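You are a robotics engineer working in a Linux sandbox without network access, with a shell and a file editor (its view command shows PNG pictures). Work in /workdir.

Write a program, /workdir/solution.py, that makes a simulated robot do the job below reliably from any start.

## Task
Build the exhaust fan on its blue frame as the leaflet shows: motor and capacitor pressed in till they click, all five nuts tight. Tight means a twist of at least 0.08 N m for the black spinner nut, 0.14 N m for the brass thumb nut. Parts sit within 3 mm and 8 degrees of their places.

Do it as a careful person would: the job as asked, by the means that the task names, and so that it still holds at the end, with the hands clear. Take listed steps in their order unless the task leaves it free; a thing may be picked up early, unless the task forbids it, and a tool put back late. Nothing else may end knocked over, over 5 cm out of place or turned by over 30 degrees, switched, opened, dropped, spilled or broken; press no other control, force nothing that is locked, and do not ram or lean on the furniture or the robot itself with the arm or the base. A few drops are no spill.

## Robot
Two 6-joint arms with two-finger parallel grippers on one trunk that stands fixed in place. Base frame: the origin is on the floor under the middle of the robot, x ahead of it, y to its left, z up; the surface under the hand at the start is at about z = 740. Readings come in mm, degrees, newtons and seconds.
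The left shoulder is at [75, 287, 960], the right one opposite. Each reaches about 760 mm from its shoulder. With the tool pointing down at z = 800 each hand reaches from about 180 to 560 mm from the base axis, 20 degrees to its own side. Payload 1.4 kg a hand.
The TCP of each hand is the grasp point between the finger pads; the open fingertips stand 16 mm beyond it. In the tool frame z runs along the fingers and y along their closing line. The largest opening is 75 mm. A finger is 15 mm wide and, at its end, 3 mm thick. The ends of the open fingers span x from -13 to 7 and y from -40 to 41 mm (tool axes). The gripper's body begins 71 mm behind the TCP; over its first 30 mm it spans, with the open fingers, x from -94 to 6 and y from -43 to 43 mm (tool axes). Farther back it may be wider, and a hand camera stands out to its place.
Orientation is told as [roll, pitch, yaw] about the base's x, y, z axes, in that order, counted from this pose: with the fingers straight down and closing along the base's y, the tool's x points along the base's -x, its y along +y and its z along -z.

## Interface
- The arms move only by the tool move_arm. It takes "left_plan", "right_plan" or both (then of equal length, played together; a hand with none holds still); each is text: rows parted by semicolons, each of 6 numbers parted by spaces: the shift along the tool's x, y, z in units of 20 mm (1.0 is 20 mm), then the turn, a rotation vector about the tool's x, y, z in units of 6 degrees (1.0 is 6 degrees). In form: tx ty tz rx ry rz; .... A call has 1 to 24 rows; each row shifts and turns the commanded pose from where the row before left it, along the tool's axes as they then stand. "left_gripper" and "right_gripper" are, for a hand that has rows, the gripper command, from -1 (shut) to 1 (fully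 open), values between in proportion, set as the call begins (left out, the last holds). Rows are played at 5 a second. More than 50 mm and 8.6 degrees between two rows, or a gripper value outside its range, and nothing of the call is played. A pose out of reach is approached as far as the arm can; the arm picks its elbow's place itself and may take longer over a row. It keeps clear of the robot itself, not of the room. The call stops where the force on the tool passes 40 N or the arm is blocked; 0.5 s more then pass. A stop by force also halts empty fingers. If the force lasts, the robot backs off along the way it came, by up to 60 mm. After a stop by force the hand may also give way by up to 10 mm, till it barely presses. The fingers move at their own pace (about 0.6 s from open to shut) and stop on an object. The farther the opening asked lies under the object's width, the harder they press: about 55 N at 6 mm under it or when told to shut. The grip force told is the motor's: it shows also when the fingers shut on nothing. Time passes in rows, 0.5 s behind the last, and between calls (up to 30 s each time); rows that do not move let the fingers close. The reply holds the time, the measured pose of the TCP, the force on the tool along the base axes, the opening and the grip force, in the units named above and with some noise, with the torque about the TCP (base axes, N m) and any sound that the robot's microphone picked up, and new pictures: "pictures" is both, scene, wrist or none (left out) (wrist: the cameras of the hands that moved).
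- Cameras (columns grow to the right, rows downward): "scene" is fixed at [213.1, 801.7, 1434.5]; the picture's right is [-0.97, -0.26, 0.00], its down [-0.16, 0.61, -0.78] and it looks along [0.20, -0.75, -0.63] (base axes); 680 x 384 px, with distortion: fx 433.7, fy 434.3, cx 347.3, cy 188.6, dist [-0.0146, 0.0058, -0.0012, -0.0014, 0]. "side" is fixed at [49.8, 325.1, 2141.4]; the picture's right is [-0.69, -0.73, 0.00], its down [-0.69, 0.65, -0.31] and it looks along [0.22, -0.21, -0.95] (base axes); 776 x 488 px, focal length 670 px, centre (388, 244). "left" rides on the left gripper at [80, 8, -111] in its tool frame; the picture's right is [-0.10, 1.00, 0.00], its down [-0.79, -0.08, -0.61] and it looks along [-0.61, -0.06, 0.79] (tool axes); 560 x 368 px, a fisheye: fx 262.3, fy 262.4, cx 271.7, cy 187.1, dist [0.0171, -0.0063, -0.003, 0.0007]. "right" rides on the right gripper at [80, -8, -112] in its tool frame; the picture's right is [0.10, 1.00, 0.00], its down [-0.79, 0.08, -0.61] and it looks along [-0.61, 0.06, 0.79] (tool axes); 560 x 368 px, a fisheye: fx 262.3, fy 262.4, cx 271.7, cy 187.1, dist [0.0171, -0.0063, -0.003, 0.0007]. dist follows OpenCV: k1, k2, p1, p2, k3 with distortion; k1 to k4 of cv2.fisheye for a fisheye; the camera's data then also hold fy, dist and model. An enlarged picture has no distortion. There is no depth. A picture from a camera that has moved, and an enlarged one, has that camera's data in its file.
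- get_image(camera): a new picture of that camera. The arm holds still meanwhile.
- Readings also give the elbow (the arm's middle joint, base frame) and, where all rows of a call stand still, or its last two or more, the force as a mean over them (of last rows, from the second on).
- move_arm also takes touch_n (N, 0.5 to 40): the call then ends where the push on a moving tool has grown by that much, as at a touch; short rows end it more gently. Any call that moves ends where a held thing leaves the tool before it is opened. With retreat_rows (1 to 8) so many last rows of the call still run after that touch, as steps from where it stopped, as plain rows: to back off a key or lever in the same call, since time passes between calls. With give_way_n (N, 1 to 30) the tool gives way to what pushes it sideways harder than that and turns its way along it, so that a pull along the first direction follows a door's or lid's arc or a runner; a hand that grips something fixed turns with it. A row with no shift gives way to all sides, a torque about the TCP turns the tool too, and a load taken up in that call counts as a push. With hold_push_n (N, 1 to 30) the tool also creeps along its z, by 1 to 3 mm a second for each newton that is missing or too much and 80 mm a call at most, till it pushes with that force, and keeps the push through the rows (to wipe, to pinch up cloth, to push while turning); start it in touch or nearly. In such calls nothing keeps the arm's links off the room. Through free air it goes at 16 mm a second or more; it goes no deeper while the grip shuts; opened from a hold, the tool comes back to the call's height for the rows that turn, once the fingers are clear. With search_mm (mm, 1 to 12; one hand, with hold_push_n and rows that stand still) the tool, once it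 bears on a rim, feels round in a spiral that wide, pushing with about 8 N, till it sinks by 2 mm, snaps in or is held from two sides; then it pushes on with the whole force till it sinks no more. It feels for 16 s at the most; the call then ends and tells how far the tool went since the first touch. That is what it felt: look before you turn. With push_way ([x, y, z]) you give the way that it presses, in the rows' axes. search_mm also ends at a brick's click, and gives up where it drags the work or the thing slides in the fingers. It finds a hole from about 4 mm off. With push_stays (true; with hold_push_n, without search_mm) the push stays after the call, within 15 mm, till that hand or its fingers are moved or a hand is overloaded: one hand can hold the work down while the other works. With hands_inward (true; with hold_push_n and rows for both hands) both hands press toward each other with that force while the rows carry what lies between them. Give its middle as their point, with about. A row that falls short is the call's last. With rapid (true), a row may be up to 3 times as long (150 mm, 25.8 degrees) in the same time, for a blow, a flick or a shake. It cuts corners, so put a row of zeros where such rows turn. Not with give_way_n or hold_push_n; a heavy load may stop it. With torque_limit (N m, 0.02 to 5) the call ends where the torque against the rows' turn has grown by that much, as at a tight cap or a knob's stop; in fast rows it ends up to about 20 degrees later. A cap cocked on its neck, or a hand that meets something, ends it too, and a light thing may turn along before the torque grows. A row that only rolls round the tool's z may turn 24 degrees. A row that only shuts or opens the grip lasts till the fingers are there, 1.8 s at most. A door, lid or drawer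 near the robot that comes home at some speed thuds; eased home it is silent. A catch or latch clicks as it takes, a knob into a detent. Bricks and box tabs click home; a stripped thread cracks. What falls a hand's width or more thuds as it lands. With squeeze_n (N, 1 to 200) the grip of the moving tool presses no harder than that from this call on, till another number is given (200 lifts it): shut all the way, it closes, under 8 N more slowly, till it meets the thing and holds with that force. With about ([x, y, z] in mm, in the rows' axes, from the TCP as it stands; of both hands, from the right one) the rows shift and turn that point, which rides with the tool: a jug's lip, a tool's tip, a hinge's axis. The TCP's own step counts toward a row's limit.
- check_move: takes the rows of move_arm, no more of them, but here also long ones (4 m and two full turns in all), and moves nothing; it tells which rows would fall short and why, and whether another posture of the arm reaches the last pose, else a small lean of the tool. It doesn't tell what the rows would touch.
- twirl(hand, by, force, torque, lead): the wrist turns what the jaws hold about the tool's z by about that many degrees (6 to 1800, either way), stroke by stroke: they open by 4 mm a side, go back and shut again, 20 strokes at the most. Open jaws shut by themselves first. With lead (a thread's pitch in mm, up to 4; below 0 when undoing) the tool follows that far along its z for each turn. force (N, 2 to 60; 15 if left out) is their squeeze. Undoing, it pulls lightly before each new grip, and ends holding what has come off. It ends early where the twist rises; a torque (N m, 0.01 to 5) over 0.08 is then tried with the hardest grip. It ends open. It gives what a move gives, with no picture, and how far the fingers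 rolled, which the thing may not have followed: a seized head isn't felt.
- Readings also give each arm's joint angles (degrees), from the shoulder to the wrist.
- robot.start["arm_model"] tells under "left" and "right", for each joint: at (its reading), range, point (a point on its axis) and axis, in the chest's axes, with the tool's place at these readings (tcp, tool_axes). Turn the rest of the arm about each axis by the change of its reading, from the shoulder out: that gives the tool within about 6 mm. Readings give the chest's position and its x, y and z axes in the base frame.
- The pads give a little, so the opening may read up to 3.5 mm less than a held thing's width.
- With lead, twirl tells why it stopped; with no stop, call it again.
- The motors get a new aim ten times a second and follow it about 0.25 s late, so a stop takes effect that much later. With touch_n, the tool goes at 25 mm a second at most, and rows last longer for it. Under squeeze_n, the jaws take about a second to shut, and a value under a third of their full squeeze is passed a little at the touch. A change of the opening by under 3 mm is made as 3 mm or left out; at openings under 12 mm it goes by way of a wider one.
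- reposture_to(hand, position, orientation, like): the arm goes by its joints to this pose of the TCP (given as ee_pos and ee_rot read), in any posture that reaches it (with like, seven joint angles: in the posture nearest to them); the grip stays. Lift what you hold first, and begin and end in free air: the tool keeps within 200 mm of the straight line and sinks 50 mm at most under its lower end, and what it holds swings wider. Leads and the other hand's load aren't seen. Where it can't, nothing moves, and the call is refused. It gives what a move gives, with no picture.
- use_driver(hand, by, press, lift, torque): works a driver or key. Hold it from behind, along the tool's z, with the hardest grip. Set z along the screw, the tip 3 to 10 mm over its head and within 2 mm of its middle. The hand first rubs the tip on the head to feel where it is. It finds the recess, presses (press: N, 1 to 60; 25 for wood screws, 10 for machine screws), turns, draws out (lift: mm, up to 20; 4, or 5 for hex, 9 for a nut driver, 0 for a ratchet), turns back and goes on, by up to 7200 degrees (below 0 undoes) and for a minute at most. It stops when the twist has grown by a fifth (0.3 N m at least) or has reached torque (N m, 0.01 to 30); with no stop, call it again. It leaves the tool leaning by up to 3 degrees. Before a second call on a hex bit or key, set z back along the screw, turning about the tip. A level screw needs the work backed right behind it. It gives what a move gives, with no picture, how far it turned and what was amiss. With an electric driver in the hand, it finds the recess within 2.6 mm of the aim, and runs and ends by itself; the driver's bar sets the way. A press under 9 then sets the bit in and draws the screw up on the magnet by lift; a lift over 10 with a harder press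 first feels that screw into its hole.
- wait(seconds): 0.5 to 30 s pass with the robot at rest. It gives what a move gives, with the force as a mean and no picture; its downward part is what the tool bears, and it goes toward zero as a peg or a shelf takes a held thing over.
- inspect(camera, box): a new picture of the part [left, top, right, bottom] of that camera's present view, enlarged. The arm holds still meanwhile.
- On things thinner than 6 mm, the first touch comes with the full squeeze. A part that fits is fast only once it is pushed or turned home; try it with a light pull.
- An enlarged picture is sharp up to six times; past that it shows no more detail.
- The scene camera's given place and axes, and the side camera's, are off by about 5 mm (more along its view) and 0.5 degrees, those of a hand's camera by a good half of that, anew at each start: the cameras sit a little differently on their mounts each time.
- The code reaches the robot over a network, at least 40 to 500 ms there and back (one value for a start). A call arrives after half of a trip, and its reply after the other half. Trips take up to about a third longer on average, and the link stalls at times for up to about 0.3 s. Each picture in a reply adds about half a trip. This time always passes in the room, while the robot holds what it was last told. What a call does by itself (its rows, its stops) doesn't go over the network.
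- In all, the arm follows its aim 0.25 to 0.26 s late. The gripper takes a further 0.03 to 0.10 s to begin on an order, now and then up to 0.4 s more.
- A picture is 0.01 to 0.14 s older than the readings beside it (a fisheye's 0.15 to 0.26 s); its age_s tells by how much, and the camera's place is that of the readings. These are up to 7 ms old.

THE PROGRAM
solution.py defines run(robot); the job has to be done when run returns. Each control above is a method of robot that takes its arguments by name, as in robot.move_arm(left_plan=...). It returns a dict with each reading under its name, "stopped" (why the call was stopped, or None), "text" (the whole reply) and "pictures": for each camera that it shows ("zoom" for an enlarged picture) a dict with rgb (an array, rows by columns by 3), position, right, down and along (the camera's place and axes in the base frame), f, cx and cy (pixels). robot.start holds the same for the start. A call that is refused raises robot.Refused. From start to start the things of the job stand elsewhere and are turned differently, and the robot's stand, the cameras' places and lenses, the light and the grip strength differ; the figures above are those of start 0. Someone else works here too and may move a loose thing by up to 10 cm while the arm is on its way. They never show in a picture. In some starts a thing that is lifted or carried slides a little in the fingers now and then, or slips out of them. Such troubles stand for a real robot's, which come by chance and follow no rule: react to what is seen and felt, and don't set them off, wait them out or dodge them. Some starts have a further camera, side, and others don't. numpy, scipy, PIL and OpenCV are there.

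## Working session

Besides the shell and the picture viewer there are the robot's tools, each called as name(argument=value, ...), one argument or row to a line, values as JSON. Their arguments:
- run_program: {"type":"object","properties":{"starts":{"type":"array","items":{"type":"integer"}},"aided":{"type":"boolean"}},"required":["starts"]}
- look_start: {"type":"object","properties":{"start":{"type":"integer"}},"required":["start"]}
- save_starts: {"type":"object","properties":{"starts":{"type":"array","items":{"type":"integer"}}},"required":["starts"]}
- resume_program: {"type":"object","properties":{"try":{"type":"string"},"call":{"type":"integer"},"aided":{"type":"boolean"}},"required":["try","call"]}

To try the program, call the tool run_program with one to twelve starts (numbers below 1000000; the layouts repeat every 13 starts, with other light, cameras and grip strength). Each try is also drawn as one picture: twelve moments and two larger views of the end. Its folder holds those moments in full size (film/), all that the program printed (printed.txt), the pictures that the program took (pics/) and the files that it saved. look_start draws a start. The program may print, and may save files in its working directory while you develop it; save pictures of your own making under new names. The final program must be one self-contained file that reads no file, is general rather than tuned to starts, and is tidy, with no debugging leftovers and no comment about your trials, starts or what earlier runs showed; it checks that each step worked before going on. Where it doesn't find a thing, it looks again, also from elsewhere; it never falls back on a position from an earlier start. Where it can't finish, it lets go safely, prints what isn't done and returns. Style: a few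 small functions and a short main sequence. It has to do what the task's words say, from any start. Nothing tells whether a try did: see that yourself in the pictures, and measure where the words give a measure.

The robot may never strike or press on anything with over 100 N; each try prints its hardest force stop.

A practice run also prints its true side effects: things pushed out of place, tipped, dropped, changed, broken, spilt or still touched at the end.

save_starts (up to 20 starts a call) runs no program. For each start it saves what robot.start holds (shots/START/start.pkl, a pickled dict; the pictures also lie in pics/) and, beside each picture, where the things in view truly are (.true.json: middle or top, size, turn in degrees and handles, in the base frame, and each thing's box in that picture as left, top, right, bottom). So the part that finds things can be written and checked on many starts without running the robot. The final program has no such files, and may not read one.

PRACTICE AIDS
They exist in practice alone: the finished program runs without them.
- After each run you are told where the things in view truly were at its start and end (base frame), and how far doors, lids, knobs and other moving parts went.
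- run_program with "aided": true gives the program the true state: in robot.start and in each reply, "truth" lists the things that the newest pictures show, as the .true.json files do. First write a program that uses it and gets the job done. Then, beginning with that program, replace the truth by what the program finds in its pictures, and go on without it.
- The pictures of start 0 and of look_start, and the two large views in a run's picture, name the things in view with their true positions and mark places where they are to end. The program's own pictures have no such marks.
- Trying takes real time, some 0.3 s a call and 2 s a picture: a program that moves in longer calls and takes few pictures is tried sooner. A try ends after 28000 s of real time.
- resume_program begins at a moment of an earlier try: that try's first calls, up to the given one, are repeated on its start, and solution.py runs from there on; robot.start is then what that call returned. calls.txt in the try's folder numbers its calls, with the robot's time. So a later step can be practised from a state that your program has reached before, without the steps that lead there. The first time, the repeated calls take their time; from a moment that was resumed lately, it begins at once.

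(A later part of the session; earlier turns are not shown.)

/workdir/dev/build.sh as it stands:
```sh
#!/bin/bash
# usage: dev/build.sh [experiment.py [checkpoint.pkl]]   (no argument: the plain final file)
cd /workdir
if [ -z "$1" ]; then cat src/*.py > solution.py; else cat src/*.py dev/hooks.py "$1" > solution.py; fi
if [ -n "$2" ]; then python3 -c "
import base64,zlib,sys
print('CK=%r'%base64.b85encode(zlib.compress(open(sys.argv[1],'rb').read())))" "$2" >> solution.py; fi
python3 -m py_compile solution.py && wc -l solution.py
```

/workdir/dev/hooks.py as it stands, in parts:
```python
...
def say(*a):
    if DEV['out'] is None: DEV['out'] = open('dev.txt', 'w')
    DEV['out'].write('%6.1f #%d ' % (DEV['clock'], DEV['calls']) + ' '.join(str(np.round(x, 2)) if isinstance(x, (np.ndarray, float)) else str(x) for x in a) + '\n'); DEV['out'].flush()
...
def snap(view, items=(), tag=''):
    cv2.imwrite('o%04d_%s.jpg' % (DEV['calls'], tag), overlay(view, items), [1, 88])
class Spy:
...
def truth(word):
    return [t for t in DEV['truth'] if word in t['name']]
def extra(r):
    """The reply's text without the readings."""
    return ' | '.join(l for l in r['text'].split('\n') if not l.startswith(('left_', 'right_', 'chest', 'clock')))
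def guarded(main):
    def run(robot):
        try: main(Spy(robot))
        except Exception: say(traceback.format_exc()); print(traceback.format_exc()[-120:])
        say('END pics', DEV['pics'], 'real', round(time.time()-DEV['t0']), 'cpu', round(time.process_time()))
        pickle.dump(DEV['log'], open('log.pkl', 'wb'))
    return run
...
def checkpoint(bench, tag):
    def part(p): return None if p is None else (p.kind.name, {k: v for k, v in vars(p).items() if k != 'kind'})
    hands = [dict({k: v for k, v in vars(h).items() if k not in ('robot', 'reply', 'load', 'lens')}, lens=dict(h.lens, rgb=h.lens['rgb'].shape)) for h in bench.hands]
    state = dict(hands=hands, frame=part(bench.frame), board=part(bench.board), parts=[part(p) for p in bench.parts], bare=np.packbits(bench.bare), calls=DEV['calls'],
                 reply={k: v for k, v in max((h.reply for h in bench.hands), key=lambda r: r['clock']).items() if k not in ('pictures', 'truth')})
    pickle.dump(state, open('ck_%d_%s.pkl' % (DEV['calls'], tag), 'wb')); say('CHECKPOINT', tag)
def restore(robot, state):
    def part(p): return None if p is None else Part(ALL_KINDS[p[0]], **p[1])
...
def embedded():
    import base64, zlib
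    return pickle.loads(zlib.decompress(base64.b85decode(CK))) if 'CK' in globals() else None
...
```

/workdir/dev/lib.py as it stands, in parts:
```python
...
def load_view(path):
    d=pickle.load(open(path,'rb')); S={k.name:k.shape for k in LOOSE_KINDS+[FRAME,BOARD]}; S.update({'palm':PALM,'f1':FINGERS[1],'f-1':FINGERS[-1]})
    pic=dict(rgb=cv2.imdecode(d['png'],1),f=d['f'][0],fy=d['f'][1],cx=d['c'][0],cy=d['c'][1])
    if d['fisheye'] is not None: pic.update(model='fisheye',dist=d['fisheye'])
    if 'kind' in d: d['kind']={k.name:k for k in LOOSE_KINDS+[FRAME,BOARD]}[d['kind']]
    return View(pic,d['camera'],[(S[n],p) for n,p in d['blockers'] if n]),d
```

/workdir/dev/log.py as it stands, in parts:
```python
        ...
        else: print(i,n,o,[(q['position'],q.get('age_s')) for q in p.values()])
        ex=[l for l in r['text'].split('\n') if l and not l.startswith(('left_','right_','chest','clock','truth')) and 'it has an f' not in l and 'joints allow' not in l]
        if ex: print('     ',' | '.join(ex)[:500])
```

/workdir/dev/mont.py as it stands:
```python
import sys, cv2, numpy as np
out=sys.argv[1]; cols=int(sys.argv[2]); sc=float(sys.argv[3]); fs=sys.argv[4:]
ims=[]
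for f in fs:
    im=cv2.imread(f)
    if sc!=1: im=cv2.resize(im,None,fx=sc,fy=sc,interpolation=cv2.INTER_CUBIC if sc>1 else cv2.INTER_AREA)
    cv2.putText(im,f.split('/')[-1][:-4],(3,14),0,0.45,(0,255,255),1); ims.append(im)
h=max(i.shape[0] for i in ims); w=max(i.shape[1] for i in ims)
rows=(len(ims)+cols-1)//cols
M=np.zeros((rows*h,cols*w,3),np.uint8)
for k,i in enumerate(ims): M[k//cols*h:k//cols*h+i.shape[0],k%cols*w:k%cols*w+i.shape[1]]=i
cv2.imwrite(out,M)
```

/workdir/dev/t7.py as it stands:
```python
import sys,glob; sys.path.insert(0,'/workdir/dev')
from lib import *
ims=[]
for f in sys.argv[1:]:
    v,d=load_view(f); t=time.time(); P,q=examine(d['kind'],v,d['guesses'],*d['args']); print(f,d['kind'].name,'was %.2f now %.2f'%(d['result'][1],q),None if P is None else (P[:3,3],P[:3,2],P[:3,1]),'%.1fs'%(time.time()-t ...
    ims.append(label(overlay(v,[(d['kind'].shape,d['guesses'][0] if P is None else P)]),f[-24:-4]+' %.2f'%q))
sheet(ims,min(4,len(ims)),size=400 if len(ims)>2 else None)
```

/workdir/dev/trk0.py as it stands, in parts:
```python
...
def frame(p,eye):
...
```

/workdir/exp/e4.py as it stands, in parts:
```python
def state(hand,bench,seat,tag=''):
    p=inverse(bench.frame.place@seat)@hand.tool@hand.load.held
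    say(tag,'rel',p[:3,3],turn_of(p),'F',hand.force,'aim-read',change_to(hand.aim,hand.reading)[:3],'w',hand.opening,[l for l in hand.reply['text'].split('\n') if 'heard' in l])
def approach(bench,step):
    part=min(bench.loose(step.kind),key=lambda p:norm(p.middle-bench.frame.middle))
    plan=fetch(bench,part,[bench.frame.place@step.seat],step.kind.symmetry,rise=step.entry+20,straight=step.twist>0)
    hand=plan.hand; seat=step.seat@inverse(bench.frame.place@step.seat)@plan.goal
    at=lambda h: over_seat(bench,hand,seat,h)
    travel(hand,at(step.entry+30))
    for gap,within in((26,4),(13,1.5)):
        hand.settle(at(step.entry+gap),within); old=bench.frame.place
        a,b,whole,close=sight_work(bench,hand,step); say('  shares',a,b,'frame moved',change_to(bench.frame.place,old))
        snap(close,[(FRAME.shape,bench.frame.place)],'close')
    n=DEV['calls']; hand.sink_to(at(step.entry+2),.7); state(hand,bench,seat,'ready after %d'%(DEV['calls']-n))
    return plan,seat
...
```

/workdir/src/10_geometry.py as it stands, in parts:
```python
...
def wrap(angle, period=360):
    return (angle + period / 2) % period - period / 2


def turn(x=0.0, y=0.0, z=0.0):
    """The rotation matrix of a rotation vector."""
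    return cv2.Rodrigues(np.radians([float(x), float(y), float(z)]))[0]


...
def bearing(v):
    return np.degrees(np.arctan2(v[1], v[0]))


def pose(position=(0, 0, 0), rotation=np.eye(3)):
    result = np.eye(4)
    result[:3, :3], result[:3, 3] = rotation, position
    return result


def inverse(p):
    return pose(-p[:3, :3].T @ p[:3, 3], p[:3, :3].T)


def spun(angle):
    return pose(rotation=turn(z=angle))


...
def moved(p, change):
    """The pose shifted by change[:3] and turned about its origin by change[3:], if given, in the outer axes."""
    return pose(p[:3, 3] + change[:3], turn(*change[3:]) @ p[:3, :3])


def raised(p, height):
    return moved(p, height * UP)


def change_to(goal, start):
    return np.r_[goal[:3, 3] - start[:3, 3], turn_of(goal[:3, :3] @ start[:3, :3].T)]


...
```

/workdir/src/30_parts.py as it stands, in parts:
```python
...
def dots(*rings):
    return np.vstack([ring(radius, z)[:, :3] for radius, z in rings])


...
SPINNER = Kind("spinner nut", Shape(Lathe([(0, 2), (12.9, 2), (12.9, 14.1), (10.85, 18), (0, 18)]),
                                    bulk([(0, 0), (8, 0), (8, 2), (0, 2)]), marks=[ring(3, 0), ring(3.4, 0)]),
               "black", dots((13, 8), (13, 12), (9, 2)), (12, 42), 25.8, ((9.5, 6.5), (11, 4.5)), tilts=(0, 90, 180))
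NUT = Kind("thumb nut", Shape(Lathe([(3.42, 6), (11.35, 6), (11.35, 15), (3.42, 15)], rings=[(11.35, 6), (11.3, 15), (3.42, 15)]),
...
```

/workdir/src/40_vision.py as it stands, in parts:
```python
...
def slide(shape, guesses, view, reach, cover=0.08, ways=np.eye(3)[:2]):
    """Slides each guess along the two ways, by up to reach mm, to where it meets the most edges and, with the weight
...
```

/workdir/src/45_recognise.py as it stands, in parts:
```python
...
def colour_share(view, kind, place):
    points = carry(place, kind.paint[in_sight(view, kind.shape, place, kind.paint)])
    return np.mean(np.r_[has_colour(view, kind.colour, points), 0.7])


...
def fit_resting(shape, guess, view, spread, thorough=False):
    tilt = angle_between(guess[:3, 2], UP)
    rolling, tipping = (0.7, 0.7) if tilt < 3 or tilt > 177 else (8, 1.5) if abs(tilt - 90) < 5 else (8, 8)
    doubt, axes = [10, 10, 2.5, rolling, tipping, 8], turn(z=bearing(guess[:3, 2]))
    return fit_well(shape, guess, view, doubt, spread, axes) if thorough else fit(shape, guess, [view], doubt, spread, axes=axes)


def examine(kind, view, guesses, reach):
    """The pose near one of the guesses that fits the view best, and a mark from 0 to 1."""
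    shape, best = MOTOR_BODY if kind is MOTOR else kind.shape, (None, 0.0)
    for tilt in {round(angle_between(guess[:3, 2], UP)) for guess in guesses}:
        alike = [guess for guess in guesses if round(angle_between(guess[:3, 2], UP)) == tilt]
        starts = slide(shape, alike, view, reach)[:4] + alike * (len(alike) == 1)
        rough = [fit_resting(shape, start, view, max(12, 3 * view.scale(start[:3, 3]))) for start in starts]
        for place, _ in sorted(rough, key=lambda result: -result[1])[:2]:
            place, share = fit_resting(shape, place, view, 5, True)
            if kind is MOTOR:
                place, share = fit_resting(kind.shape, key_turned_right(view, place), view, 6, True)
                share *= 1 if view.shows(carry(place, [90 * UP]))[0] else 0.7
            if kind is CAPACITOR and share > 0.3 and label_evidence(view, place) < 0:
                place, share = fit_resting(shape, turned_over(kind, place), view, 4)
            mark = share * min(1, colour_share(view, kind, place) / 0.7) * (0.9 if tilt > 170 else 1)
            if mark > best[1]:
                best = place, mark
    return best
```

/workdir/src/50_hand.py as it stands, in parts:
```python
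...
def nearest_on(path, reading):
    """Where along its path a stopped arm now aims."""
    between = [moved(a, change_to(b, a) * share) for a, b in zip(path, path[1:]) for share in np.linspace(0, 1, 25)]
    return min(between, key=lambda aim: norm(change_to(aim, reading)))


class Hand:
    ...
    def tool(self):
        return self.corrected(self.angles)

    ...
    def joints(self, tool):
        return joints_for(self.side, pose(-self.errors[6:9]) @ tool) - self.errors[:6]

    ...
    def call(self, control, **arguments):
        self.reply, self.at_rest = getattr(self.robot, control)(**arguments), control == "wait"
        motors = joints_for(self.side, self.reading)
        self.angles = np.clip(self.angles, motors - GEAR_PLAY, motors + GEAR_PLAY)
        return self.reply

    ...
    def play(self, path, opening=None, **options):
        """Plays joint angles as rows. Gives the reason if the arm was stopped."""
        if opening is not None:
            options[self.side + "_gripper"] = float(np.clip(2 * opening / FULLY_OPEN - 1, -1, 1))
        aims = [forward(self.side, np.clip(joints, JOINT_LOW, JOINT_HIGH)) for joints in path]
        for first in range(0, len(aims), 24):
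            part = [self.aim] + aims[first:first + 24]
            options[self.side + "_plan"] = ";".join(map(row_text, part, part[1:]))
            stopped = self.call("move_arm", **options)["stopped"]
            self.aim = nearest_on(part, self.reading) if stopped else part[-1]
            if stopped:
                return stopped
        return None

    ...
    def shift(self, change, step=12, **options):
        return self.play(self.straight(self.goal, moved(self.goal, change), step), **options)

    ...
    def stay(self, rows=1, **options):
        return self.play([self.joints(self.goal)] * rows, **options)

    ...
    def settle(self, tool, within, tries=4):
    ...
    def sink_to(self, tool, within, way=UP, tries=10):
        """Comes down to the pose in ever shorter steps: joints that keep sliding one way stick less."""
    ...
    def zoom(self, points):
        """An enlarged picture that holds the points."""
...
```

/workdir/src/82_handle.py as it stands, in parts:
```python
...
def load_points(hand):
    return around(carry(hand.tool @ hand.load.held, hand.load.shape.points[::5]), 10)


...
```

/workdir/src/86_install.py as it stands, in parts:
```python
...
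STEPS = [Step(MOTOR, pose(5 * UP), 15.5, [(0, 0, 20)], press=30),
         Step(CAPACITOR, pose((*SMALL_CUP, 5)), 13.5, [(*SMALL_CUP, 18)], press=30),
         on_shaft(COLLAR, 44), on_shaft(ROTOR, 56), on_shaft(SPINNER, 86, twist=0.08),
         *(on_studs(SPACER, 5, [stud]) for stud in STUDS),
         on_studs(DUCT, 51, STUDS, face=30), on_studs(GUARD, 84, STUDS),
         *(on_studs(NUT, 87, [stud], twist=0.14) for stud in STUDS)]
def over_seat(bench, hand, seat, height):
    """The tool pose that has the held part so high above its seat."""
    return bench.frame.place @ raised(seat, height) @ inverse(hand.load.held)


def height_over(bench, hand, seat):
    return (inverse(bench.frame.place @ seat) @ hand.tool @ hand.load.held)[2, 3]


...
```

View /workdir/v/m.png

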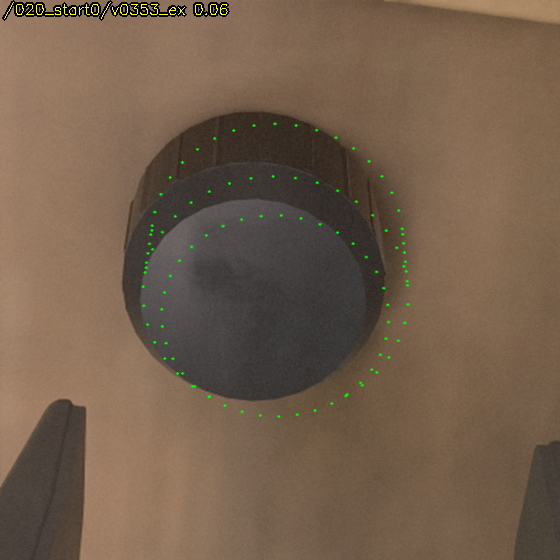

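```bash
cd /workdir && cat > /tmp/a.py <<'E'
import sys; sys.path.insert(0,'/workdir/dev')
from lib import *
v,d=load_view('runs/020_start0/v0353_ex.pkl'); g=slide(SPINNER.shape,d['guesses'],v,14)[0]; P,q=fit_resting(SPINNER.shape,g,v,12,True); print(q,colour_share(v,SPINNER,P))
E
python3 /tmp/a.py; python3 - <<'E'
p='src/45_recognise.py'; s=open(p).read()
s=s.replace("mark = share * min(1, colour_share(view, kind, place) / 0.7) * (0.9 if tilt > 170 else 1)","mark = share * min(1, 0.6 + colour_share(view, kind, place) * 0.8) * (0.9 if tilt > 170 else 1)")
open(p,'w').write(s)
p='src/30_parts.py'; s=open(p).read()
s=s.replace("dots((13, 8), (13, 12), (9, 2))","dots((13, 9), (7, 18), (9, 2))")
open(p,'w').write(s)
E
python3 dev/t7.py runs/020_start0/v0353_ex.pkl runs/019_start0/v0211_ex.pkl
cat exp/e4.py > exp/e6.py; cat >> exp/e6.py <<'E'
def main(robot):
    bench=restore(robot,embedded()); step=STEPS[4]
    plan,seat=approach(bench,step); hand=plan.hand; checkpoint(bench,'spinner_ready')
    r=hand.shift([0,0,-10],2,touch_n=6); state(hand,bench,seat,'touch %s'%bool(r)); checkpoint(bench,'spinner_on')
    def tr():
        v=hand.zoom(load_points(hand)); snap(v,[],'tw'); say('   truth',[(t['centre'],t['yaw'],t['tilt'],t['foot_top_z']) for w in('spinner','frame','rotor') for t in truth(w)])
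    tr()
    for k in range(3):
        r=hand.call('twirl',hand=hand.side,by=360,force=15,torque=0.1,lead=1.0); say(extra(r)[:700],'j',hand.angles); state(hand,bench,seat,'twirled'); hand.aim=hand.reading; tr()
run=guarded(main)
E
dev/build.sh exp/e6.py runs/020_start0/ck_348_rotor.pkl
```

```text
0.8564112186431885 0.041463414634146344
runs/020_start0/v0353_ex.pkl spinner nut was 0.06 now 0.85 (array([ 336.98, -283.65,  737.83]), array([0.01, 0.01, 1.  ]), array([ 0.12,  0.99, -0.01])) 0.1s
runs/019_start0/v0211_ex.pkl capacitor was 0.44 now 0.65 (array([ 542.86, -177.89,  751.43]), array([-0.5 ,  0.87, -0.01]), array([-0.87, -0.5 ,  0.03])) 0.4s
1622 solution.py
```

resume_program(
  try="020_start0",
  call=348,
  aided=true,
)

```text
start 0: the program ran to its end; ended at 601 s after 47 calls; force stops 0; side effects: xf spinner is still touched; picture: runs/021_start0/film.png
truly, at the start (base frame, mm): blue exhaust fan frame middle [466.0, 63.0, 791.0], turned -93.0 degrees; yellow shaft collar middle [451.0, -110.0, 746.0], turned -125.0 degrees; small red rotor middle [282.0, 52.0, 755.0], turned -121.0 degrees; cream duct ring middle [375.0, 307.0, 756.0], turned -96.0 degrees; small black guard middle [557.0, 255.0, 759.0], turned 178.0 degrees; long spacer middle [368.0, -85.0, 786.0], turned 90.0 degrees; long spacer middle [368.0, -135.0, 786.0], turned 90.0 degrees; long spacer middle [368.0, -185.0, 786.0], turned 90.0 degrees; long spacer middle [368.0, -235.0, 786.0], turned 90.0 degrees; small grey motor middle [569.0, -94.0, 762.0], turned -175.0 degrees; small round capacitor middle [447.0, -293.0, 750.0], turned -71.0 degrees; black spinner nut middle [346.0, -288.0, 749.0], turned -7.0 degrees; brass thumb nut middle [238.0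, -323.0, 747.0], turned 77.0 degrees; brass thumb nut middle [490.0, -210.0, 747.0], turned 107.0 degrees; brass thumb nut middle [286.0, -319.0, 747.0], turned -39.0 degrees; brass thumb nut middle [213.0, -138.0, 747.0], turned -171.0 degrees
truly, at the end (base frame, mm): blue exhaust fan frame middle [308.0, 52.0, 791.0], turned 0.0 degrees; yellow shaft collar middle [308.0, 52.0, 791.0], turned 10.0 degrees; small red rotor middle [307.0, 54.0, 812.0], turned 40.0 degrees; cream duct ring middle [375.0, 307.0, 756.0], turned -96.0 degrees; small black guard middle [557.0, 255.0, 759.0], turned 178.0 degrees; long spacer middle [368.0, -85.0, 786.0], turned 90.0 degrees; long spacer middle [368.0, -135.0, 786.0], turned 90.0 degrees; long spacer middle [368.0, -185.0, 786.0], turned 90.0 degrees; long spacer middle [368.0, -235.0, 786.0], turned 90.0 degrees; small grey motor middle [308.0, 47.0, 792.0], turned 0.0 degrees; small round capacitor middle [361.0, 52.0, 767.0], turned -138.0 degrees; black spinner nut middle [307.0, 53.0, 842.0], turned 74.0 degrees; brass thumb nut middle [238.0, -323.0, 747.0], turned 77.0 degrees; brass thumb nut middle [490.0, -210.0, 747.0], turned 107.0 degrees; brass thumb nut middle [286.0, -319.0, 747.0], turned -39.0 degrees; brass thumb nut middle [213.0, -138.0, 747.0], turned -171.0 degrees
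```

```bash
cd /workdir && grep -v "STOPPED\|  sink" runs/021_start0/dev.txt | cut -c1-520 | tail -22; python3 dev/mont.py v/m.png 4 0.5 runs/021_start0/o*_tw.jpg
```

```text
 485.3 #353   examine spinner nut mark 0.84 [337.0 -285.1 737.6|t0.9 b55 y-7.0] moved [-3.7  0.7 -2.4 -0.8  0.5 -0. ]
 488.5 #357   examine spinner nut mark 0.81 [336.6 -285.0 737.4|t1.0 b53 y-7.1] moved [-0.4  0.1 -2.8 -0.   0.1 -0.1]
 494.7 #363   picked spinner nut width 24.6 force [ 1.2 -0.6 -3.4] held [-0.26  0.   19.8 ] nominal [ 0.   0.  19.3]
 501.2 #368   load share 0.89 held [-0.18 -0.07 19.55] [  0.44  -0.12 -80.13] width 24.6
 501.2 #368   shares 0.89 0.8 frame moved [-0.63 -1.79 -1.82 -0.15  0.15 -0.01]
 504.6 #373   load share 0.87 held [-0.19 -0.07 19.55] [  0.44  -0.14 -80.13] width 24.6
 504.6 #373   shares 0.87 0.79 frame moved [-1.2   0.63 -0.12 -0.03  0.02  0.19]
 513.0 #383 ready after 10 rel [ 0.92  0.53 13.11] [ 0.07 -0.31 -0.05] F [-1.1 -0.6 -2.8] aim-read [ 1.53 -2.91  1.26] w 24.6 []
 513.0 #383 CHECKPOINT spinner_ready
 514.0 #384 touch True rel [-0.12  0.36 12.06] [ 0.04 -0.1  -0.05] F [-1.8 -2.3 -2.5] aim-read [ 1.44 -1.69 -0.04] w 24.6 []
 514.0 #384 CHECKPOINT spinner_on
 515.1 #386    truth [([308.0, 50.0, 848.0], 40.0, 0, [839.0, 857.0]), ([308.0, 51.0, 791.0], 0.0, 0, [740.0, 841.0]), ([307.0, 53.0, 812.0], 40.0, 0, [797.0, 827.0])]
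 541.3 #387 fingers rolled: 3.0 | strokes: 3 | stopped: the arm has no room for the strokes j [ 49.55  34.2   88.02  56.84   0.83 117.04]
 541.3 #387 twirled rel [ 1.9  -3.03  9.67] [  0.03   0.83 -28.35] F [-0.2  0.3 -1.2] aim-read [-1.26 -2.09  1.86] w 25.0 []
 542.4 #389    truth [([309.0, 52.0, 843.0], 76.0, 0, [834.0, 852.0]), ([308.0, 51.0, 791.0], 0.0, 0, [740.0, 841.0]), ([308.0, 53.0, 812.0], 40.0, 0, [797.0, 827.0])]
 568.4 #390 fingers rolled: 3.0 | strokes: 3 | stopped: the arm has no room for the strokes j [ 49.12  33.78  90.37  54.77   1.1  117.11]
 568.4 #390 twirled rel [-1.15 -5.96  2.96] [  0.34   0.82 -28.85] F [-0.3  0.9  0.3] aim-read [-1.5  5.6  6.7] w 25.0 []
 569.5 #392    truth [([309.0, 51.0, 842.0], 75.0, 0, [833.0, 852.0]), ([308.0, 51.0, 791.0], 0.0, 0, [740.0, 841.0]), ([308.0, 53.0, 812.0], 40.0, 0, [797.0, 827.0])]
 599.5 #393 fingers rolled: 2.0 | strokes: 2 | stopped: the grip shut on nothing j [ 48.15  33.82  90.98  55.17   1.51 117.23]
 599.5 #393 twirled rel [ -5.04 -12.36   0.23] [  0.32   1.95 -29.95] F [ 1.5 -0.1  1.5] aim-read [-1.   7.9  2.9] w 18.2 []
 600.6 #395    truth [([307.0, 53.0, 842.0], 74.0, 0, [833.0, 851.0]), ([308.0, 52.0, 791.0], 0.0, 0, [740.0, 841.0]), ([307.0, 54.0, 812.0], 40.0, 0, [797.0, 827.0])]
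 600.6 #395 END pics 10 real 368 cpu 3
```

View /workdir/v/m.png

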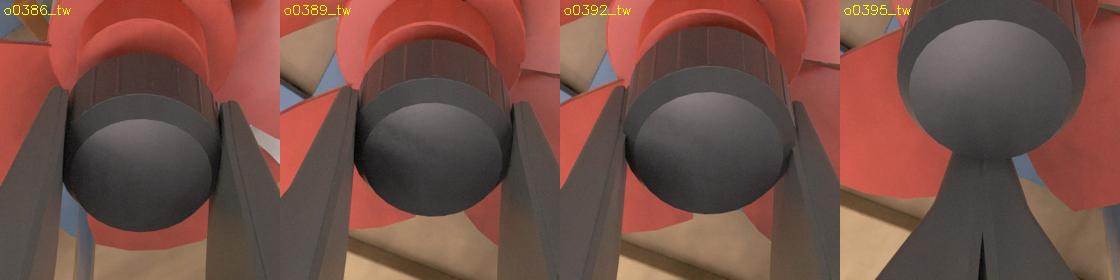

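```bash
cd /workdir
cat exp/e4.py > exp/e6.py; cat >> exp/e6.py <<'E'
def roll(hand,axis,by,step,sink=0,**o):
    g=hand.goal; n=int(abs(by)/step)+1
    return hand.play([hand.joints(raised(axis@spun(-by*(k+1)/n)@inverse(axis)@g,-sink*(k+1)/n)) for k in range(n)],**o)
def main(robot):
    bench=restore(robot,embedded()); step=STEPS[4]; hand=bench.hands[1]; seat=step.seat; part=hand.load
    def st(tag): 
        p=inverse(bench.frame.place@seat)@hand.tool
        say(tag,'tcp',p[:3,3],'j6 %.0f'%hand.angles[5],'F',hand.force,'T',hand.reply['right_wrist_torque'],'a-r',change_to(hand.aim,hand.reading).round(1),'w',hand.opening,hand.reply['right_grasp_force'],[l for l in hand.reply['text'].split('\n') if 'heard' in l])
    def tr():
        v=hand.zoom(load_points(hand)); snap(v,[],'tw'); say('   truth',[(t['centre'],t['yaw'],t['tilt']) for w in('spinner','frame','rotor') for t in truth(w)])
    axis=bench.frame.place@seat
    hand.shift([0,0,8]); roll(hand,axis,-100-hand.angles[5],24,rapid=True); st('back')
    ax=hand.tool@part.held; seat=seat@spun(bearing((inverse(axis)@ax)[:,0])); hand.sink_to(over_seat(bench,hand,seat,12.5),.7); st('ready')
    hand.shift([0,0,-9],2); st('down'); tr()
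    for k in range(7):
        r=roll(hand,axis,200,8,sink=.7,torque_limit=.25); st('turned %s'%bool(r)); tr()
        hand.stay(opening=37); st('open')
        roll(hand,axis,-100-hand.angles[5],24,rapid=True); st('back')
        t=hand.tool; z=[t['centre'][2] for t in truth('spinner')][0]-9-827
        want=axis@spun(bearing((inverse(axis)@t@part.held)[:,0]))@pose((0,0,z-.5))@inverse(part.held); hand.settle(want,1,3); st('settled')
        hand.stay(opening=0,squeeze_n=20); st('shut')
run=guarded(main)
E
dev/build.sh exp/e6.py runs/021_start0/ck_384_spinner_on.pkl
```

```text
1634 solution.py
```

resume_program(
  try="021_start0",
  call=384,
  aided=true,
)

```text
start 0: the program ran to its end; ended at 594 s after 49 calls; force stops 10, the hardest at 62 N; side effects: xf rotor is still touched; picture: runs/022_start0/film.png
truly, at the start (base frame, mm): blue exhaust fan frame middle [466.0, 63.0, 791.0], turned -93.0 degrees; yellow shaft collar middle [451.0, -110.0, 746.0], turned -125.0 degrees; small red rotor middle [282.0, 52.0, 755.0], turned -121.0 degrees; cream duct ring middle [375.0, 307.0, 756.0], turned -96.0 degrees; small black guard middle [557.0, 255.0, 759.0], turned 178.0 degrees; long spacer middle [368.0, -85.0, 786.0], turned 90.0 degrees; long spacer middle [368.0, -135.0, 786.0], turned 90.0 degrees; long spacer middle [368.0, -185.0, 786.0], turned 90.0 degrees; long spacer middle [368.0, -235.0, 786.0], turned 90.0 degrees; small grey motor middle [569.0, -94.0, 762.0], turned -175.0 degrees; small round capacitor middle [447.0, -293.0, 750.0], turned -71.0 degrees; black spinner nut middle [346.0, -288.0, 749.0], turned -7.0 degrees; brass thumb nut middle [238.0, -323.0, 747.0], turned 77.0 degrees; brass thumb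 nut middle [490.0, -210.0, 747.0], turned 107.0 degrees; brass thumb nut middle [286.0, -319.0, 747.0], turned -39.0 degrees; brass thumb nut middle [213.0, -138.0, 747.0], turned -171.0 degrees
truly, at the end (base frame, mm): blue exhaust fan frame middle [308.0, 51.0, 791.0], turned 0.0 degrees; small red rotor middle [309.0, 52.0, 812.0], turned -13.0 degrees; cream duct ring middle [375.0, 307.0, 756.0], turned -96.0 degrees; small black guard middle [557.0, 255.0, 759.0], turned 178.0 degrees; long spacer middle [368.0, -85.0, 786.0], turned 90.0 degrees; long spacer middle [368.0, -135.0, 786.0], turned 90.0 degrees; long spacer middle [368.0, -185.0, 786.0], turned 90.0 degrees; long spacer middle [368.0, -235.0, 786.0], turned 90.0 degrees; small grey motor middle [308.0, 46.0, 792.0], turned 0.0 degrees; small round capacitor middle [361.0, 51.0, 767.0], turned -138.0 degrees; black spinner nut middle [205.0, 25.0, 55.0], turned -21.0 degrees; brass thumb nut middle [238.0, -323.0, 747.0], turned 77.0 degrees; brass thumb nut middle [490.0, -210.0, 747.0], turned 107.0 degrees; brass thumb nut middle [286.0, -319.0, 747.0], turned -39.0 degrees; brass thumb nut middle [213.0, -138.0, 747.0], turned -171.0 degrees; peg board middle [323.0, -160.0, 752.0], turned -90.0 degrees
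truly, parts that move: brown spares box lid flap turns from 90 (shut) to 0 (open) degrees: 0 at the start, 0 to 0 on the way, 0 at the end; brown spares box lid turns from 90 (shut) to 0 (open) degrees: 0 at the start, 0 to 0 on the way, 0 at the end
ble("something is in the way of the %s hand" % self.side)
<run_path>.Trouble: something is in the way of the right hand
```

```bash
cd /workdir && grep -v "  sink" runs/022_start0/dev.txt | cut -c1-230 | head -34; python3 dev/mont.py v/m.png 4 0.5 $(ls runs/022_start0/o*_tw.jpg | head -4)
```

```text
 517.0 #386 back tcp [-5.36 -3.65 38.02] j6 -83 F [3.6 6.1 0.7] T [-0.03, 0.03, -0.01] a-r [ 4.7  4.8  1.7  1.3 -0.8  4.7] w 24.6 54.9 []
 525.0 #396 ready tcp [ 0.29  0.78 32.17] j6 -83 F [-2.9 -4.6 -0.8] T [0.08, 0.04, 0.06] a-r [ 0.1 -1.7  0.  -0.2 -0.  -0.3] w 24.6 55.3 []
 526.6 #397 down tcp [ 1.63  2.14 30.71] j6 -83 F [ 0.8  2.1 10.6] T [-0.04, 0.07, 0.07] a-r [-0.3 -0.4 -7.5  0.4  0.8 -0.3] w 24.6 54.5 []
 527.6 #399    truth [([305.0, 50.0, 847.0], -136.0, 2), ([308.0, 51.0, 791.0], 0.0, 0), ([307.0, 53.0, 812.0], 40.0, 0)]
 534.3 #401 turned False tcp [-2.7  -2.19 29.21] j6 103 F [ 4.5  0.2 12. ] T [-0.08, 0.03, 0.1] a-r [ 0.6 -1.8 -6.7 -0.7  0.1 -2.1] w 24.6 54.7 []
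 535.4 #403    truth [([310.0, 53.0, 847.0], 24.0, 1), ([308.0, 51.0, 791.0], 0.0, 0), ([307.0, 53.0, 812.0], 40.0, 0)]
 537.4 #404 open tcp [-4.21 -2.15 31.02] j6 105 F [ 0.5 -0.6  0.4] T [0.01, 0.02, -0.01] a-r [-0.  -2.1 -8.5 -0.7  0.  -0.7] w 36.5 0.0 []
 539.8 #405 back tcp [ 8.44  2.65 21.12] j6 -83 F [ 4.   6.8 -1. ] T [-0.03, 0.07, -0.07] a-r [ 4.7  5.3  1.6  1.  -1.2  4.5] w 36.5 0.1 ['heard: thud']
 542.3 #406 STOPPED move_arm stopped in row 6 (right hand): the force on the tool passed its limit at 60 N (the readings are from after the stop); the commanded pose is now the measured one
 544.3 #407 STOPPED move_arm stopped in row 5 (right hand): the force on the tool passed its limit at 61 N (the readings are from after the stop); the commanded pose is now the measured one
 546.2 #408 STOPPED move_arm stopped in row 4 (right hand): the force on the tool passed its limit at 56 N (the readings are from after the stop); the commanded pose is now the measured one
 546.2 #408 settled tcp [5.75 2.69 3.53] j6 -85 F [-2.  -0.2 11.4] T [0.27, -0.01, 0.05] a-r [2.8 2.9 0.1 2.  5.4 0.7] w 36.5 0.1 []
 547.8 #409 shut tcp [3.65 1.93 4.64] j6 -85 F [-3.2 -3.4  6.9] T [0.1, -0.04, -0.04] a-r [ 1.8  0.8 -1.   1.6  5.5  0.6] w 28.5 16.4 []
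 555.6 #410 STOPPED move_arm stopped in row 22 (right hand): the held thing left the tool; the commanded pose is now the measured one
 555.6 #410 turned True tcp [ 0.23 -2.32  4.98] j6 68 F [ 0.7 -1.2  3.3] T [-0.03, -0.02, 0.01] a-r [ 1.2  1.2 -2.1  0.9  5.1  0.2] w 22.4 15.9 []
 556.7 #412    truth [([205.0, 25.0, 55.0], -21.0, 180), ([308.0, 51.0, 791.0], 0.0, 0), ([309.0, 50.0, 812.0], -100.0, 1)]
 557.9 #413 open tcp [-2.3  -3.84  5.48] j6 68 F [4.8 6.8 3.9] T [-0.13, 0.04, 0.01] a-r [-0.1 -2.3 -2.7 -0.3  5.3  0.5] w 37.4 0.2 []
 560.1 #414 back tcp [5.47 3.38 5.41] j6 -84 F [1.8 5.5 2.8] T [0.18, -0.04, -0.01] a-r [ 2.1  3.2 -2.4  0.7  5.3  4.4] w 37.4 0.2 []
 562.4 #415 STOPPED move_arm stopped in row 5 (right hand): the force on the tool passed its limit at 56 N (the readings are from after the stop); the commanded pose is now the measured one
 564.8 #416 STOPPED move_arm stopped in row 5 (right hand): the force on the tool passed its limit at 59 N (the readings are from after the stop); the commanded pose is now the measured one
 567.2 #417 STOPPED move_arm stopped in row 5 (right hand): the force on the tool passed its limit at 57 N (the readings are from after the stop); the commanded pose is now the measured one
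 567.2 #417 settled tcp [6.15 3.69 4.35] j6 -85 F [-1.6  0.   7.2] T [0.2, 0.02, 0.0] a-r [ 2.7  4.  -1.3  2.5  9.7  1.4] w 37.4 0.4 []
 568.8 #418 shut tcp [3.79 2.77 6.19] j6 -85 F [-2.5 -4.1  3.5] T [-0.02, 0.02, -0.05] a-r [ 1.6  1.6 -3.2  2.2 10.1  1.2] w 27.2 15.9 []
 572.0 #419 STOPPED move_arm stopped in row 6 (right hand): the held thing left the tool; the commanded pose is now the measured one
 572.0 #419 turned True tcp [1.01 0.36 8.13] j6 -45 F [0.5 0.4 1.8] T [-0.05, 0.25, -0.06] a-r [-1.2  0.4 -5.3  2.  10.7  0.3] w 22.7 15.9 []
 573.1 #421    truth [([205.0, 25.0, 55.0], -21.0, 180), ([308.0, 51.0, 791.0], 0.0, 0), ([308.0, 53.0, 812.0], 18.0, 2)]
 574.2 #422 open tcp [-1.25  1.88  9.45] j6 -45 F [0.6 2.5 2.4] T [0.02, -0.01, -0.01] a-r [-4.8 -0.6 -6.8  1.8 11.4  0.4] w 36.5 0.1 []
 575.4 #423 back tcp [2.97 7.78 7.34] j6 -95 F [ 2.4  6.5 -1.1] T [-0.03, -0.03, -0.06] a-r [-2.1  4.7 -4.4  2.2 10.8  3.9] w 36.5 0.0 []
 577.6 #424 STOPPED move_arm stopped in row 5 (right hand): the force on the tool passed its limit at 60 N (the readings are from after the stop); the commanded pose is now the measured one
 579.6 #425 STOPPED move_arm stopped in row 5 (right hand): the force on the tool passed its limit at 48 N (the readings are from after the stop); the commanded pose is now the measured one
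 581.0 #426 STOPPED move_arm stopped in row 4 (right hand): the force on the tool passed its limit at 62 N (the readings are from after the stop); the commanded pose is now the measured one
 581.0 #426 settled tcp [ 0.72 15.55  3.16] j6 -98 F [-4.6  3.6 11.9] T [0.22, 0.09, 0.09] a-r [-8.9  8.9 -0.1  5.4 16.1  0.1] w 36.5 0.1 []
 583.2 #427 shut tcp [-4.72 13.8   5.01] j6 -98 F [-7.1  0.5 13.3] T [-0.1, 0.06, -0.05] a-r [-11.6   3.8  -2.1   4.2  17.    0.2] w 21.8 16.9 []
 588.0 #428 STOPPED move_arm stopped in row 13 (right hand): the torque grew by the amount asked; the commanded pose is now the measured one
```

View /workdir/v/m.png

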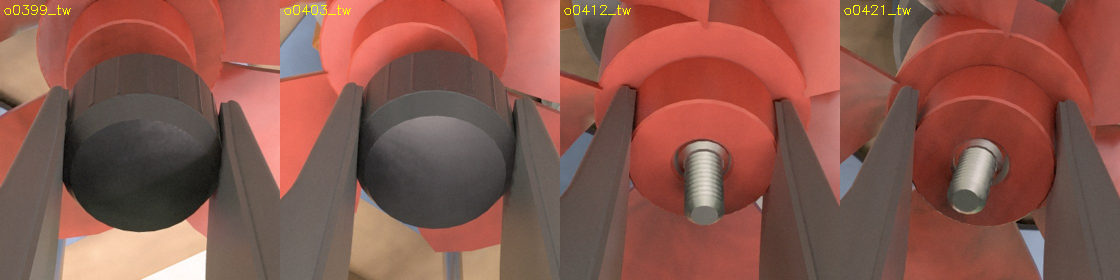

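```bash
cd /workdir
python3 - <<'E'
p='src/50_hand.py'; s=open(p).read()
s=s.replace('''            self.aim = nearest_on(part, self.reading) if stopped else part[-1]
            if stopped:
                return stopped''','''            self.aim = part[-1]
            if stopped:
                self.aim = self.reading if "measured" in stopped else nearest_on(part, self.reading)
                return stopped''')
open(p,'w').write(s)
p='exp/e4.py'; s=open(p).read()
s=s.replace("    at=lambda h: over_seat(bench,hand,seat,h)\n","    at=lambda h: over_seat(bench,hand,seat,h)\n    if step.twist: seat=seat@spun(hand.joints(at(step.entry))[5]+100)\n")
s+='''def roll(hand,axis,by,step,sink=0,**o):
    g=hand.goal; n=int(abs(by)/step)+1
    return hand.play([hand.joints(raised(axis@spun(-by*(k+1)/n)@inverse(axis)@g,-sink*(k+1)/n)) for k in range(n)],**o)
'''
open(p,'w').write(s)
E
cat exp/e4.py > exp/e6.py; cat >> exp/e6.py <<'E'
def main(robot):
    bench=restore(robot,embedded()); step=STEPS[4]
    plan,seat=approach(bench,step); hand=plan.hand; part=hand.load; checkpoint(bench,'spinner_ready'); say('seat',seat)
    def st(tag): 
        p=inverse(bench.frame.place@step.seat)@hand.tool@part.held
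        say(tag,'nut',p[:3,3],'j6 %.0f'%hand.angles[5],'F',hand.force,'T',hand.reply['right_wrist_torque'],'a-r',change_to(hand.aim,hand.reading).round(1),'w',hand.opening,hand.reply['right_grasp_force'],[l for l in extra(hand.reply).split(' | ') if 'joints allow' not in l and 'truth' not in l[:6]])
    def tr():
        v=hand.zoom(load_points(hand)); say('   truth',[(t['centre'],t['yaw'],t['tilt']) for w in('spinner','frame','rotor') for t in truth(w)])
    for off in ((0,0),(2.5,0),(0,-2.5)):
        hand.sink_to(moved(over_seat(bench,hand,seat,12.5),np.r_[off,0]),.7,tries=5); st('ready'); tr()
        hand.stay(2,hold_push_n=5,search_mm=5); hand.aim=hand.reading; st('searched'); tr()
        if off[1]==0: hand.shift([0,0,12],3); hand.settle(over_seat(bench,hand,seat,20),1.5)
    checkpoint(bench,'spinner_in')
    axis=bench.frame.place@seat
    if height_over(bench,hand,seat)<9:
      for k in range(3):
        r=roll(hand,axis,64,8,sink=.3,torque_limit=.25); st('turned %s'%bool(r)); tr()
run=guarded(main)
E
dev/build.sh exp/e6.py runs/020_start0/ck_348_rotor.pkl
```

```text
1635 solution.py
```

resume_program(
  try="020_start0",
  call=348,
  aided=true,
)

```text
start 0: the program ran to its end; ended at 597 s after 75 calls; force stops 0; side effects: xf spinner is still touched; picture: runs/023_start0/film.png
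truly, at the start (base frame, mm): blue exhaust fan frame middle [466.0, 63.0, 791.0], turned -93.0 degrees; yellow shaft collar middle [451.0, -110.0, 746.0], turned -125.0 degrees; small red rotor middle [282.0, 52.0, 755.0], turned -121.0 degrees; cream duct ring middle [375.0, 307.0, 756.0], turned -96.0 degrees; small black guard middle [557.0, 255.0, 759.0], turned 178.0 degrees; long spacer middle [368.0, -85.0, 786.0], turned 90.0 degrees; long spacer middle [368.0, -135.0, 786.0], turned 90.0 degrees; long spacer middle [368.0, -185.0, 786.0], turned 90.0 degrees; long spacer middle [368.0, -235.0, 786.0], turned 90.0 degrees; small grey motor middle [569.0, -94.0, 762.0], turned -175.0 degrees; small round capacitor middle [447.0, -293.0, 750.0], turned -71.0 degrees; black spinner nut middle [346.0, -288.0, 749.0], turned -7.0 degrees; brass thumb nut middle [238.0, -323.0, 747.0], turned 77.0 degrees; brass thumb nut middle [490.0, -210.0, 747.0], turned 107.0 degrees; brass thumb nut middle [286.0, -319.0, 747.0], turned -39.0 degrees; brass thumb nut middle [213.0, -138.0, 747.0], turned -171.0 degrees
truly, at the end (base frame, mm): blue exhaust fan frame middle [309.0, 47.0, 791.0], turned 3.0 degrees; small red rotor middle [309.0, 49.0, 812.0], turned 43.0 degrees; cream duct ring middle [375.0, 307.0, 756.0], turned -96.0 degrees; small black guard middle [557.0, 255.0, 759.0], turned 178.0 degrees; long spacer middle [368.0, -85.0, 786.0], turned 90.0 degrees; long spacer middle [368.0, -135.0, 786.0], turned 90.0 degrees; long spacer middle [368.0, -185.0, 786.0], turned 90.0 degrees; long spacer middle [368.0, -235.0, 786.0], turned 90.0 degrees; small grey motor middle [309.0, 42.0, 792.0], turned 4.0 degrees; small round capacitor middle [362.0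, 50.0, 767.0], turned -135.0 degrees; black spinner nut middle [309.0, 47.0, 842.0], turned 39.0 degrees; brass thumb nut middle [238.0, -323.0, 747.0], turned 77.0 degrees; brass thumb nut middle [490.0, -210.0, 747.0], turned 107.0 degrees; brass thumb nut middle [286.0, -319.0, 747.0], turned -39.0 degrees; brass thumb nut middle [213.0, -138.0, 747.0], turned -171.0 degrees; peg board middle [323.0, -160.0, 752.0], turned -90.0 degrees
truly, parts that move: brown spares box lid flap turns from 90 (shut) to 0 (open) degrees: 0 at the start, 0 to 0 on the way, 0 at the end; brown spares box lid turns from 90 (shut) to 0 (open) degrees: 0 at the start, 0 to 0 on the way, 0 at the end
```

```bash
cd /workdir && grep -v "  sink\|examine\|load share" $(ls -d runs/* | tail -1)/dev.txt | cut -c1-400 | tail -32
```

```text
   0.0 #348 PLAN spinner nut right final [340.7 -285.8 740.0|t0.0 b0 y-7.0] -> [302.0 53.7 828.1|t0.1 b168 y40.1] w 25.8 lean 0 -> 0 j [ -6.  25. 131.  23.   0.  80.] [49. 39. 82. 57.  0. 89.]
 494.7 #363   picked spinner nut width 24.6 force [ 1.8  0.2 -3.6] held [ 0.12  0.   19.9 ] nominal [ 0.   0.  19.3]
 505.5 #369   shares 0.71 0.79 frame moved [ 0.52 -1.88 -0.65  0.04  0.16 -0.01]
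 509.0 #374   shares 0.72 0.77 frame moved [-0.41  0.18  0.07 -0.05  0.01 -0.02]
 514.3 #380 ready after 6 rel [ 0.55  0.34 12.18] [ 0.02 -0.11  0.26] F [2.5 3.3 0.7] aim-read [ 0.03 -1.86 -0.29] w 24.6 []
 514.3 #380 CHECKPOINT spinner_ready
 514.3 #380 seat [[-0.66  0.75  0.    0.  ]
 [-0.75 -0.66  0.    0.  ]
 [-0.   -0.    1.   86.  ]
 [ 0.    0.    0.    1.  ]]
 514.3 #380 ready nut [-0.1  -0.64 12.18] j6 -89 F [2.5 3.3 0.7] T [-0.09, -0.09, 0.05] a-r [ 0.  -1.9 -0.3  0.2  0.2 -0.6] w 24.6 55.2 []
 515.3 #382    truth [([307.0, 50.0, 848.0], -131.0, 0), ([308.0, 51.0, 791.0], 0.0, 0), ([307.0, 53.0, 812.0], 40.0, 0)]
 531.5 #383 STOPPED move_arm stopped in row 2 (right hand): it sank and bears again, or is held from two sides; the commanded pose is now the measured one
 531.5 #383 searched nut [ 3.36 -1.96  5.28] j6 -90 F [4.3 8.4 3.1] T [-0.43, 0.31, -0.02] a-r [0. 0. 0. 0. 0. 0.] w 24.6 55.1 ['the right tool went since the first touch: [4.5, -0.5, -5.6]', 'stopped in row 2 (right hand): it sank and bears again, or is held from two sides; the commanded pose is now the measured one']
 532.5 #385    truth [([311.0, 49.0, 842.0], -131.0, 0), ([311.0, 49.0, 791.0], 1.0, 0), ([310.0, 51.0, 812.0], 41.0, 0)]
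 541.5 #395 ready nut [ 2.7  -0.67 10.72] j6 -88 F [2.8 6.8 0.4] T [-0.06, 0.08, -0.07] a-r [1.5 3.1 2.7 0.8 0.  0.7] w 24.6 55.1 []
 542.6 #397    truth [([310.0, 50.0, 847.0], -131.0, 3), ([309.0, 48.0, 791.0], 1.0, 0), ([308.0, 50.0, 812.0], 41.0, 0)]
 556.8 #398 STOPPED move_arm stopped in row 2 (right hand): it sank and bears again, or is held from two sides; the commanded pose is now the measured one
 556.8 #398 searched nut [ 2.66 -3.83  4.63] j6 -89 F [3.  6.8 4.4] T [0.05, -0.08, -0.01] a-r [0. 0. 0. 0. 0. 0.] w 24.6 54.6 ['the right tool went since the first touch: [-1.6, -2.1, -5.1]', 'stopped in row 2 (right hand): it sank and bears again, or is held from two sides; the commanded pose is now the measured one']
 557.8 #400    truth [([309.0, 48.0, 842.0], -129.0, 0), ([309.0, 48.0, 791.0], 1.0, 0), ([308.0, 50.0, 812.0], 41.0, 0)]
 566.1 #409 ready nut [ 0.33 -2.42 12.51] j6 -89 F [-1.2 -2.6  1.4] T [-0.12, -0.01, -0.04] a-r [ 0.6  1.6 -1.1  0.4 -0.2  0.3] w 24.6 55.2 []
 567.2 #411    truth [([308.0, 49.0, 849.0], -130.0, 2), ([307.0, 49.0, 791.0], 1.0, 0), ([306.0, 51.0, 812.0], 41.0, 0)]
 585.3 #412 searched nut [-5.71  1.72  3.1 ] j6 -89 F [0.5 7.2 9.4] T [-0.37, 0.6, -0.06] a-r [0. 0. 0. 0. 0. 0.] w 24.6 54.6 ['the right tool went since the first touch: [-6.1, 4.2, -1.1]']
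 586.4 #414    truth [([301.0, 54.0, 842.0], -131.0, 0), ([301.0, 54.0, 791.0], -3.0, 0), ([301.0, 56.0, 812.0], 37.0, 0)]
 586.4 #414 CHECKPOINT spinner_in
 588.9 #415 turned False nut [-2.9  -0.35  3.11] j6 -28 F [-7.4 -8.2  3.1] T [0.32, 0.3, 0.09] a-r [ 1.2  6.1 -0.3  1.4 -0.3 -1.1] w 24.6 54.5 []
 590.0 #417    truth [([304.0, 51.0, 842.0], 165.0, 0), ([304.0, 51.0, 791.0], 0.0, 0), ([304.0, 53.0, 812.0], 40.0, 0)]
 592.5 #418 turned False nut [-1.75 -1.68  3.18] j6 30 F [2.6 6.2 2.6] T [0.72, 0.07, 0.1] a-r [ 4.5  5.4 -0.6  0.9 -1.7 -1.5] w 24.6 54.6 []
 593.6 #420    truth [([306.0, 49.0, 842.0], 102.0, 0), ([306.0, 49.0, 791.0], 1.0, 0), ([306.0, 51.0, 812.0], 41.0, 0)]
 596.1 #421 turned False nut [-1.15 -2.95  2.96] j6 91 F [1.  5.1 2.4] T [0.7, -0.01, 0.09] a-r [ 3.7  0.9 -0.7 -0.2 -1.1 -2.1] w 24.6 54.8 []
 597.2 #423    truth [([309.0, 47.0, 842.0], 39.0, 0), ([309.0, 47.0, 791.0], 3.0, 0), ([308.0, 49.0, 812.0], 43.0, 0)]
 597.2 #423 END pics 15 real 219 cpu 3
```

```bash
cd /workdir
cat exp/e4.py > exp/e6.py; cat >> exp/e6.py <<'E'
def main(robot):
    bench=restore(robot,embedded()); step=STEPS[4]; hand=bench.hands[1]; part=hand.load
    def st(tag): 
        p=inverse(axis)@hand.tool@part.held
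        say(tag,p[:3,3].round(1),'j6 %.0f'%hand.angles[5],'F',hand.force,'Tz',hand.reply['right_wrist_torque'][2],'a-r',change_to(hand.aim,hand.reading).round(1)[[0,1,2,5]],'w',hand.opening,[l[:60] for l in extra(hand.reply).split(' | ') if 'joints allow' not in l and 'truth' not in l[:6]])
    def tr():
        robot.get_image(camera='right'); say('      truth',[(t['centre'],t['yaw']) for w in('spinner','frame') for t in truth(w)])
    axis=bench.frame.place@step.seat; nut=hand.tool@part.held; z0=(inverse(axis)@nut)[2,3]+1.5; axis[:2,3]=nut[:2,3]; spin=bearing((inverse(axis)@nut)[:,0])
    at=lambda turned,z: hand.joints(axis@pose((0,0,z),turn(z=spin-turned))@inverse(part.held))
    z=z0
    for k in range(16):
        r=hand.play([at(0,z)]*2+[at(a,z-a/360) for a in np.linspace(0,208,14)[1:]],opening=0,rapid=True,torque_limit=.25); st('turned %d'%k); 
        if k%2==0 or r: tr()
        done=wrap(spin-bearing((inverse(axis)@hand.tool@part.held)[:,0])-100)+100; z-=done/360
        if r: break
        hand.play([at(done,z),at(done,z+4)]+[at(a,z+6) for a in np.linspace(done,0,10)[1:]]+[at(0,z+3),at(0,z)],opening=44,rapid=True); st('back')
    checkpoint(bench,'tight')
    for lim in (.25,.4):
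        hand.stay(opening=44); hand.play([at(done,z),at(done,z+4)]+[at(a,z+6) for a in np.linspace(done,0,10)[1:]]+[at(0,z+3),at(0,z)],opening=44,rapid=True); st('back')
        r=hand.play([at(0,z)]*2+[at(a,z) for a in np.linspace(0,30,11)[1:]],opening=0,torque_limit=lim); st('again'); tr(); done=20
run=guarded(main)
E
dev/build.sh exp/e6.py runs/023_start0/ck_414_spinner_in.pkl
```

```text
1638 solution.py
```

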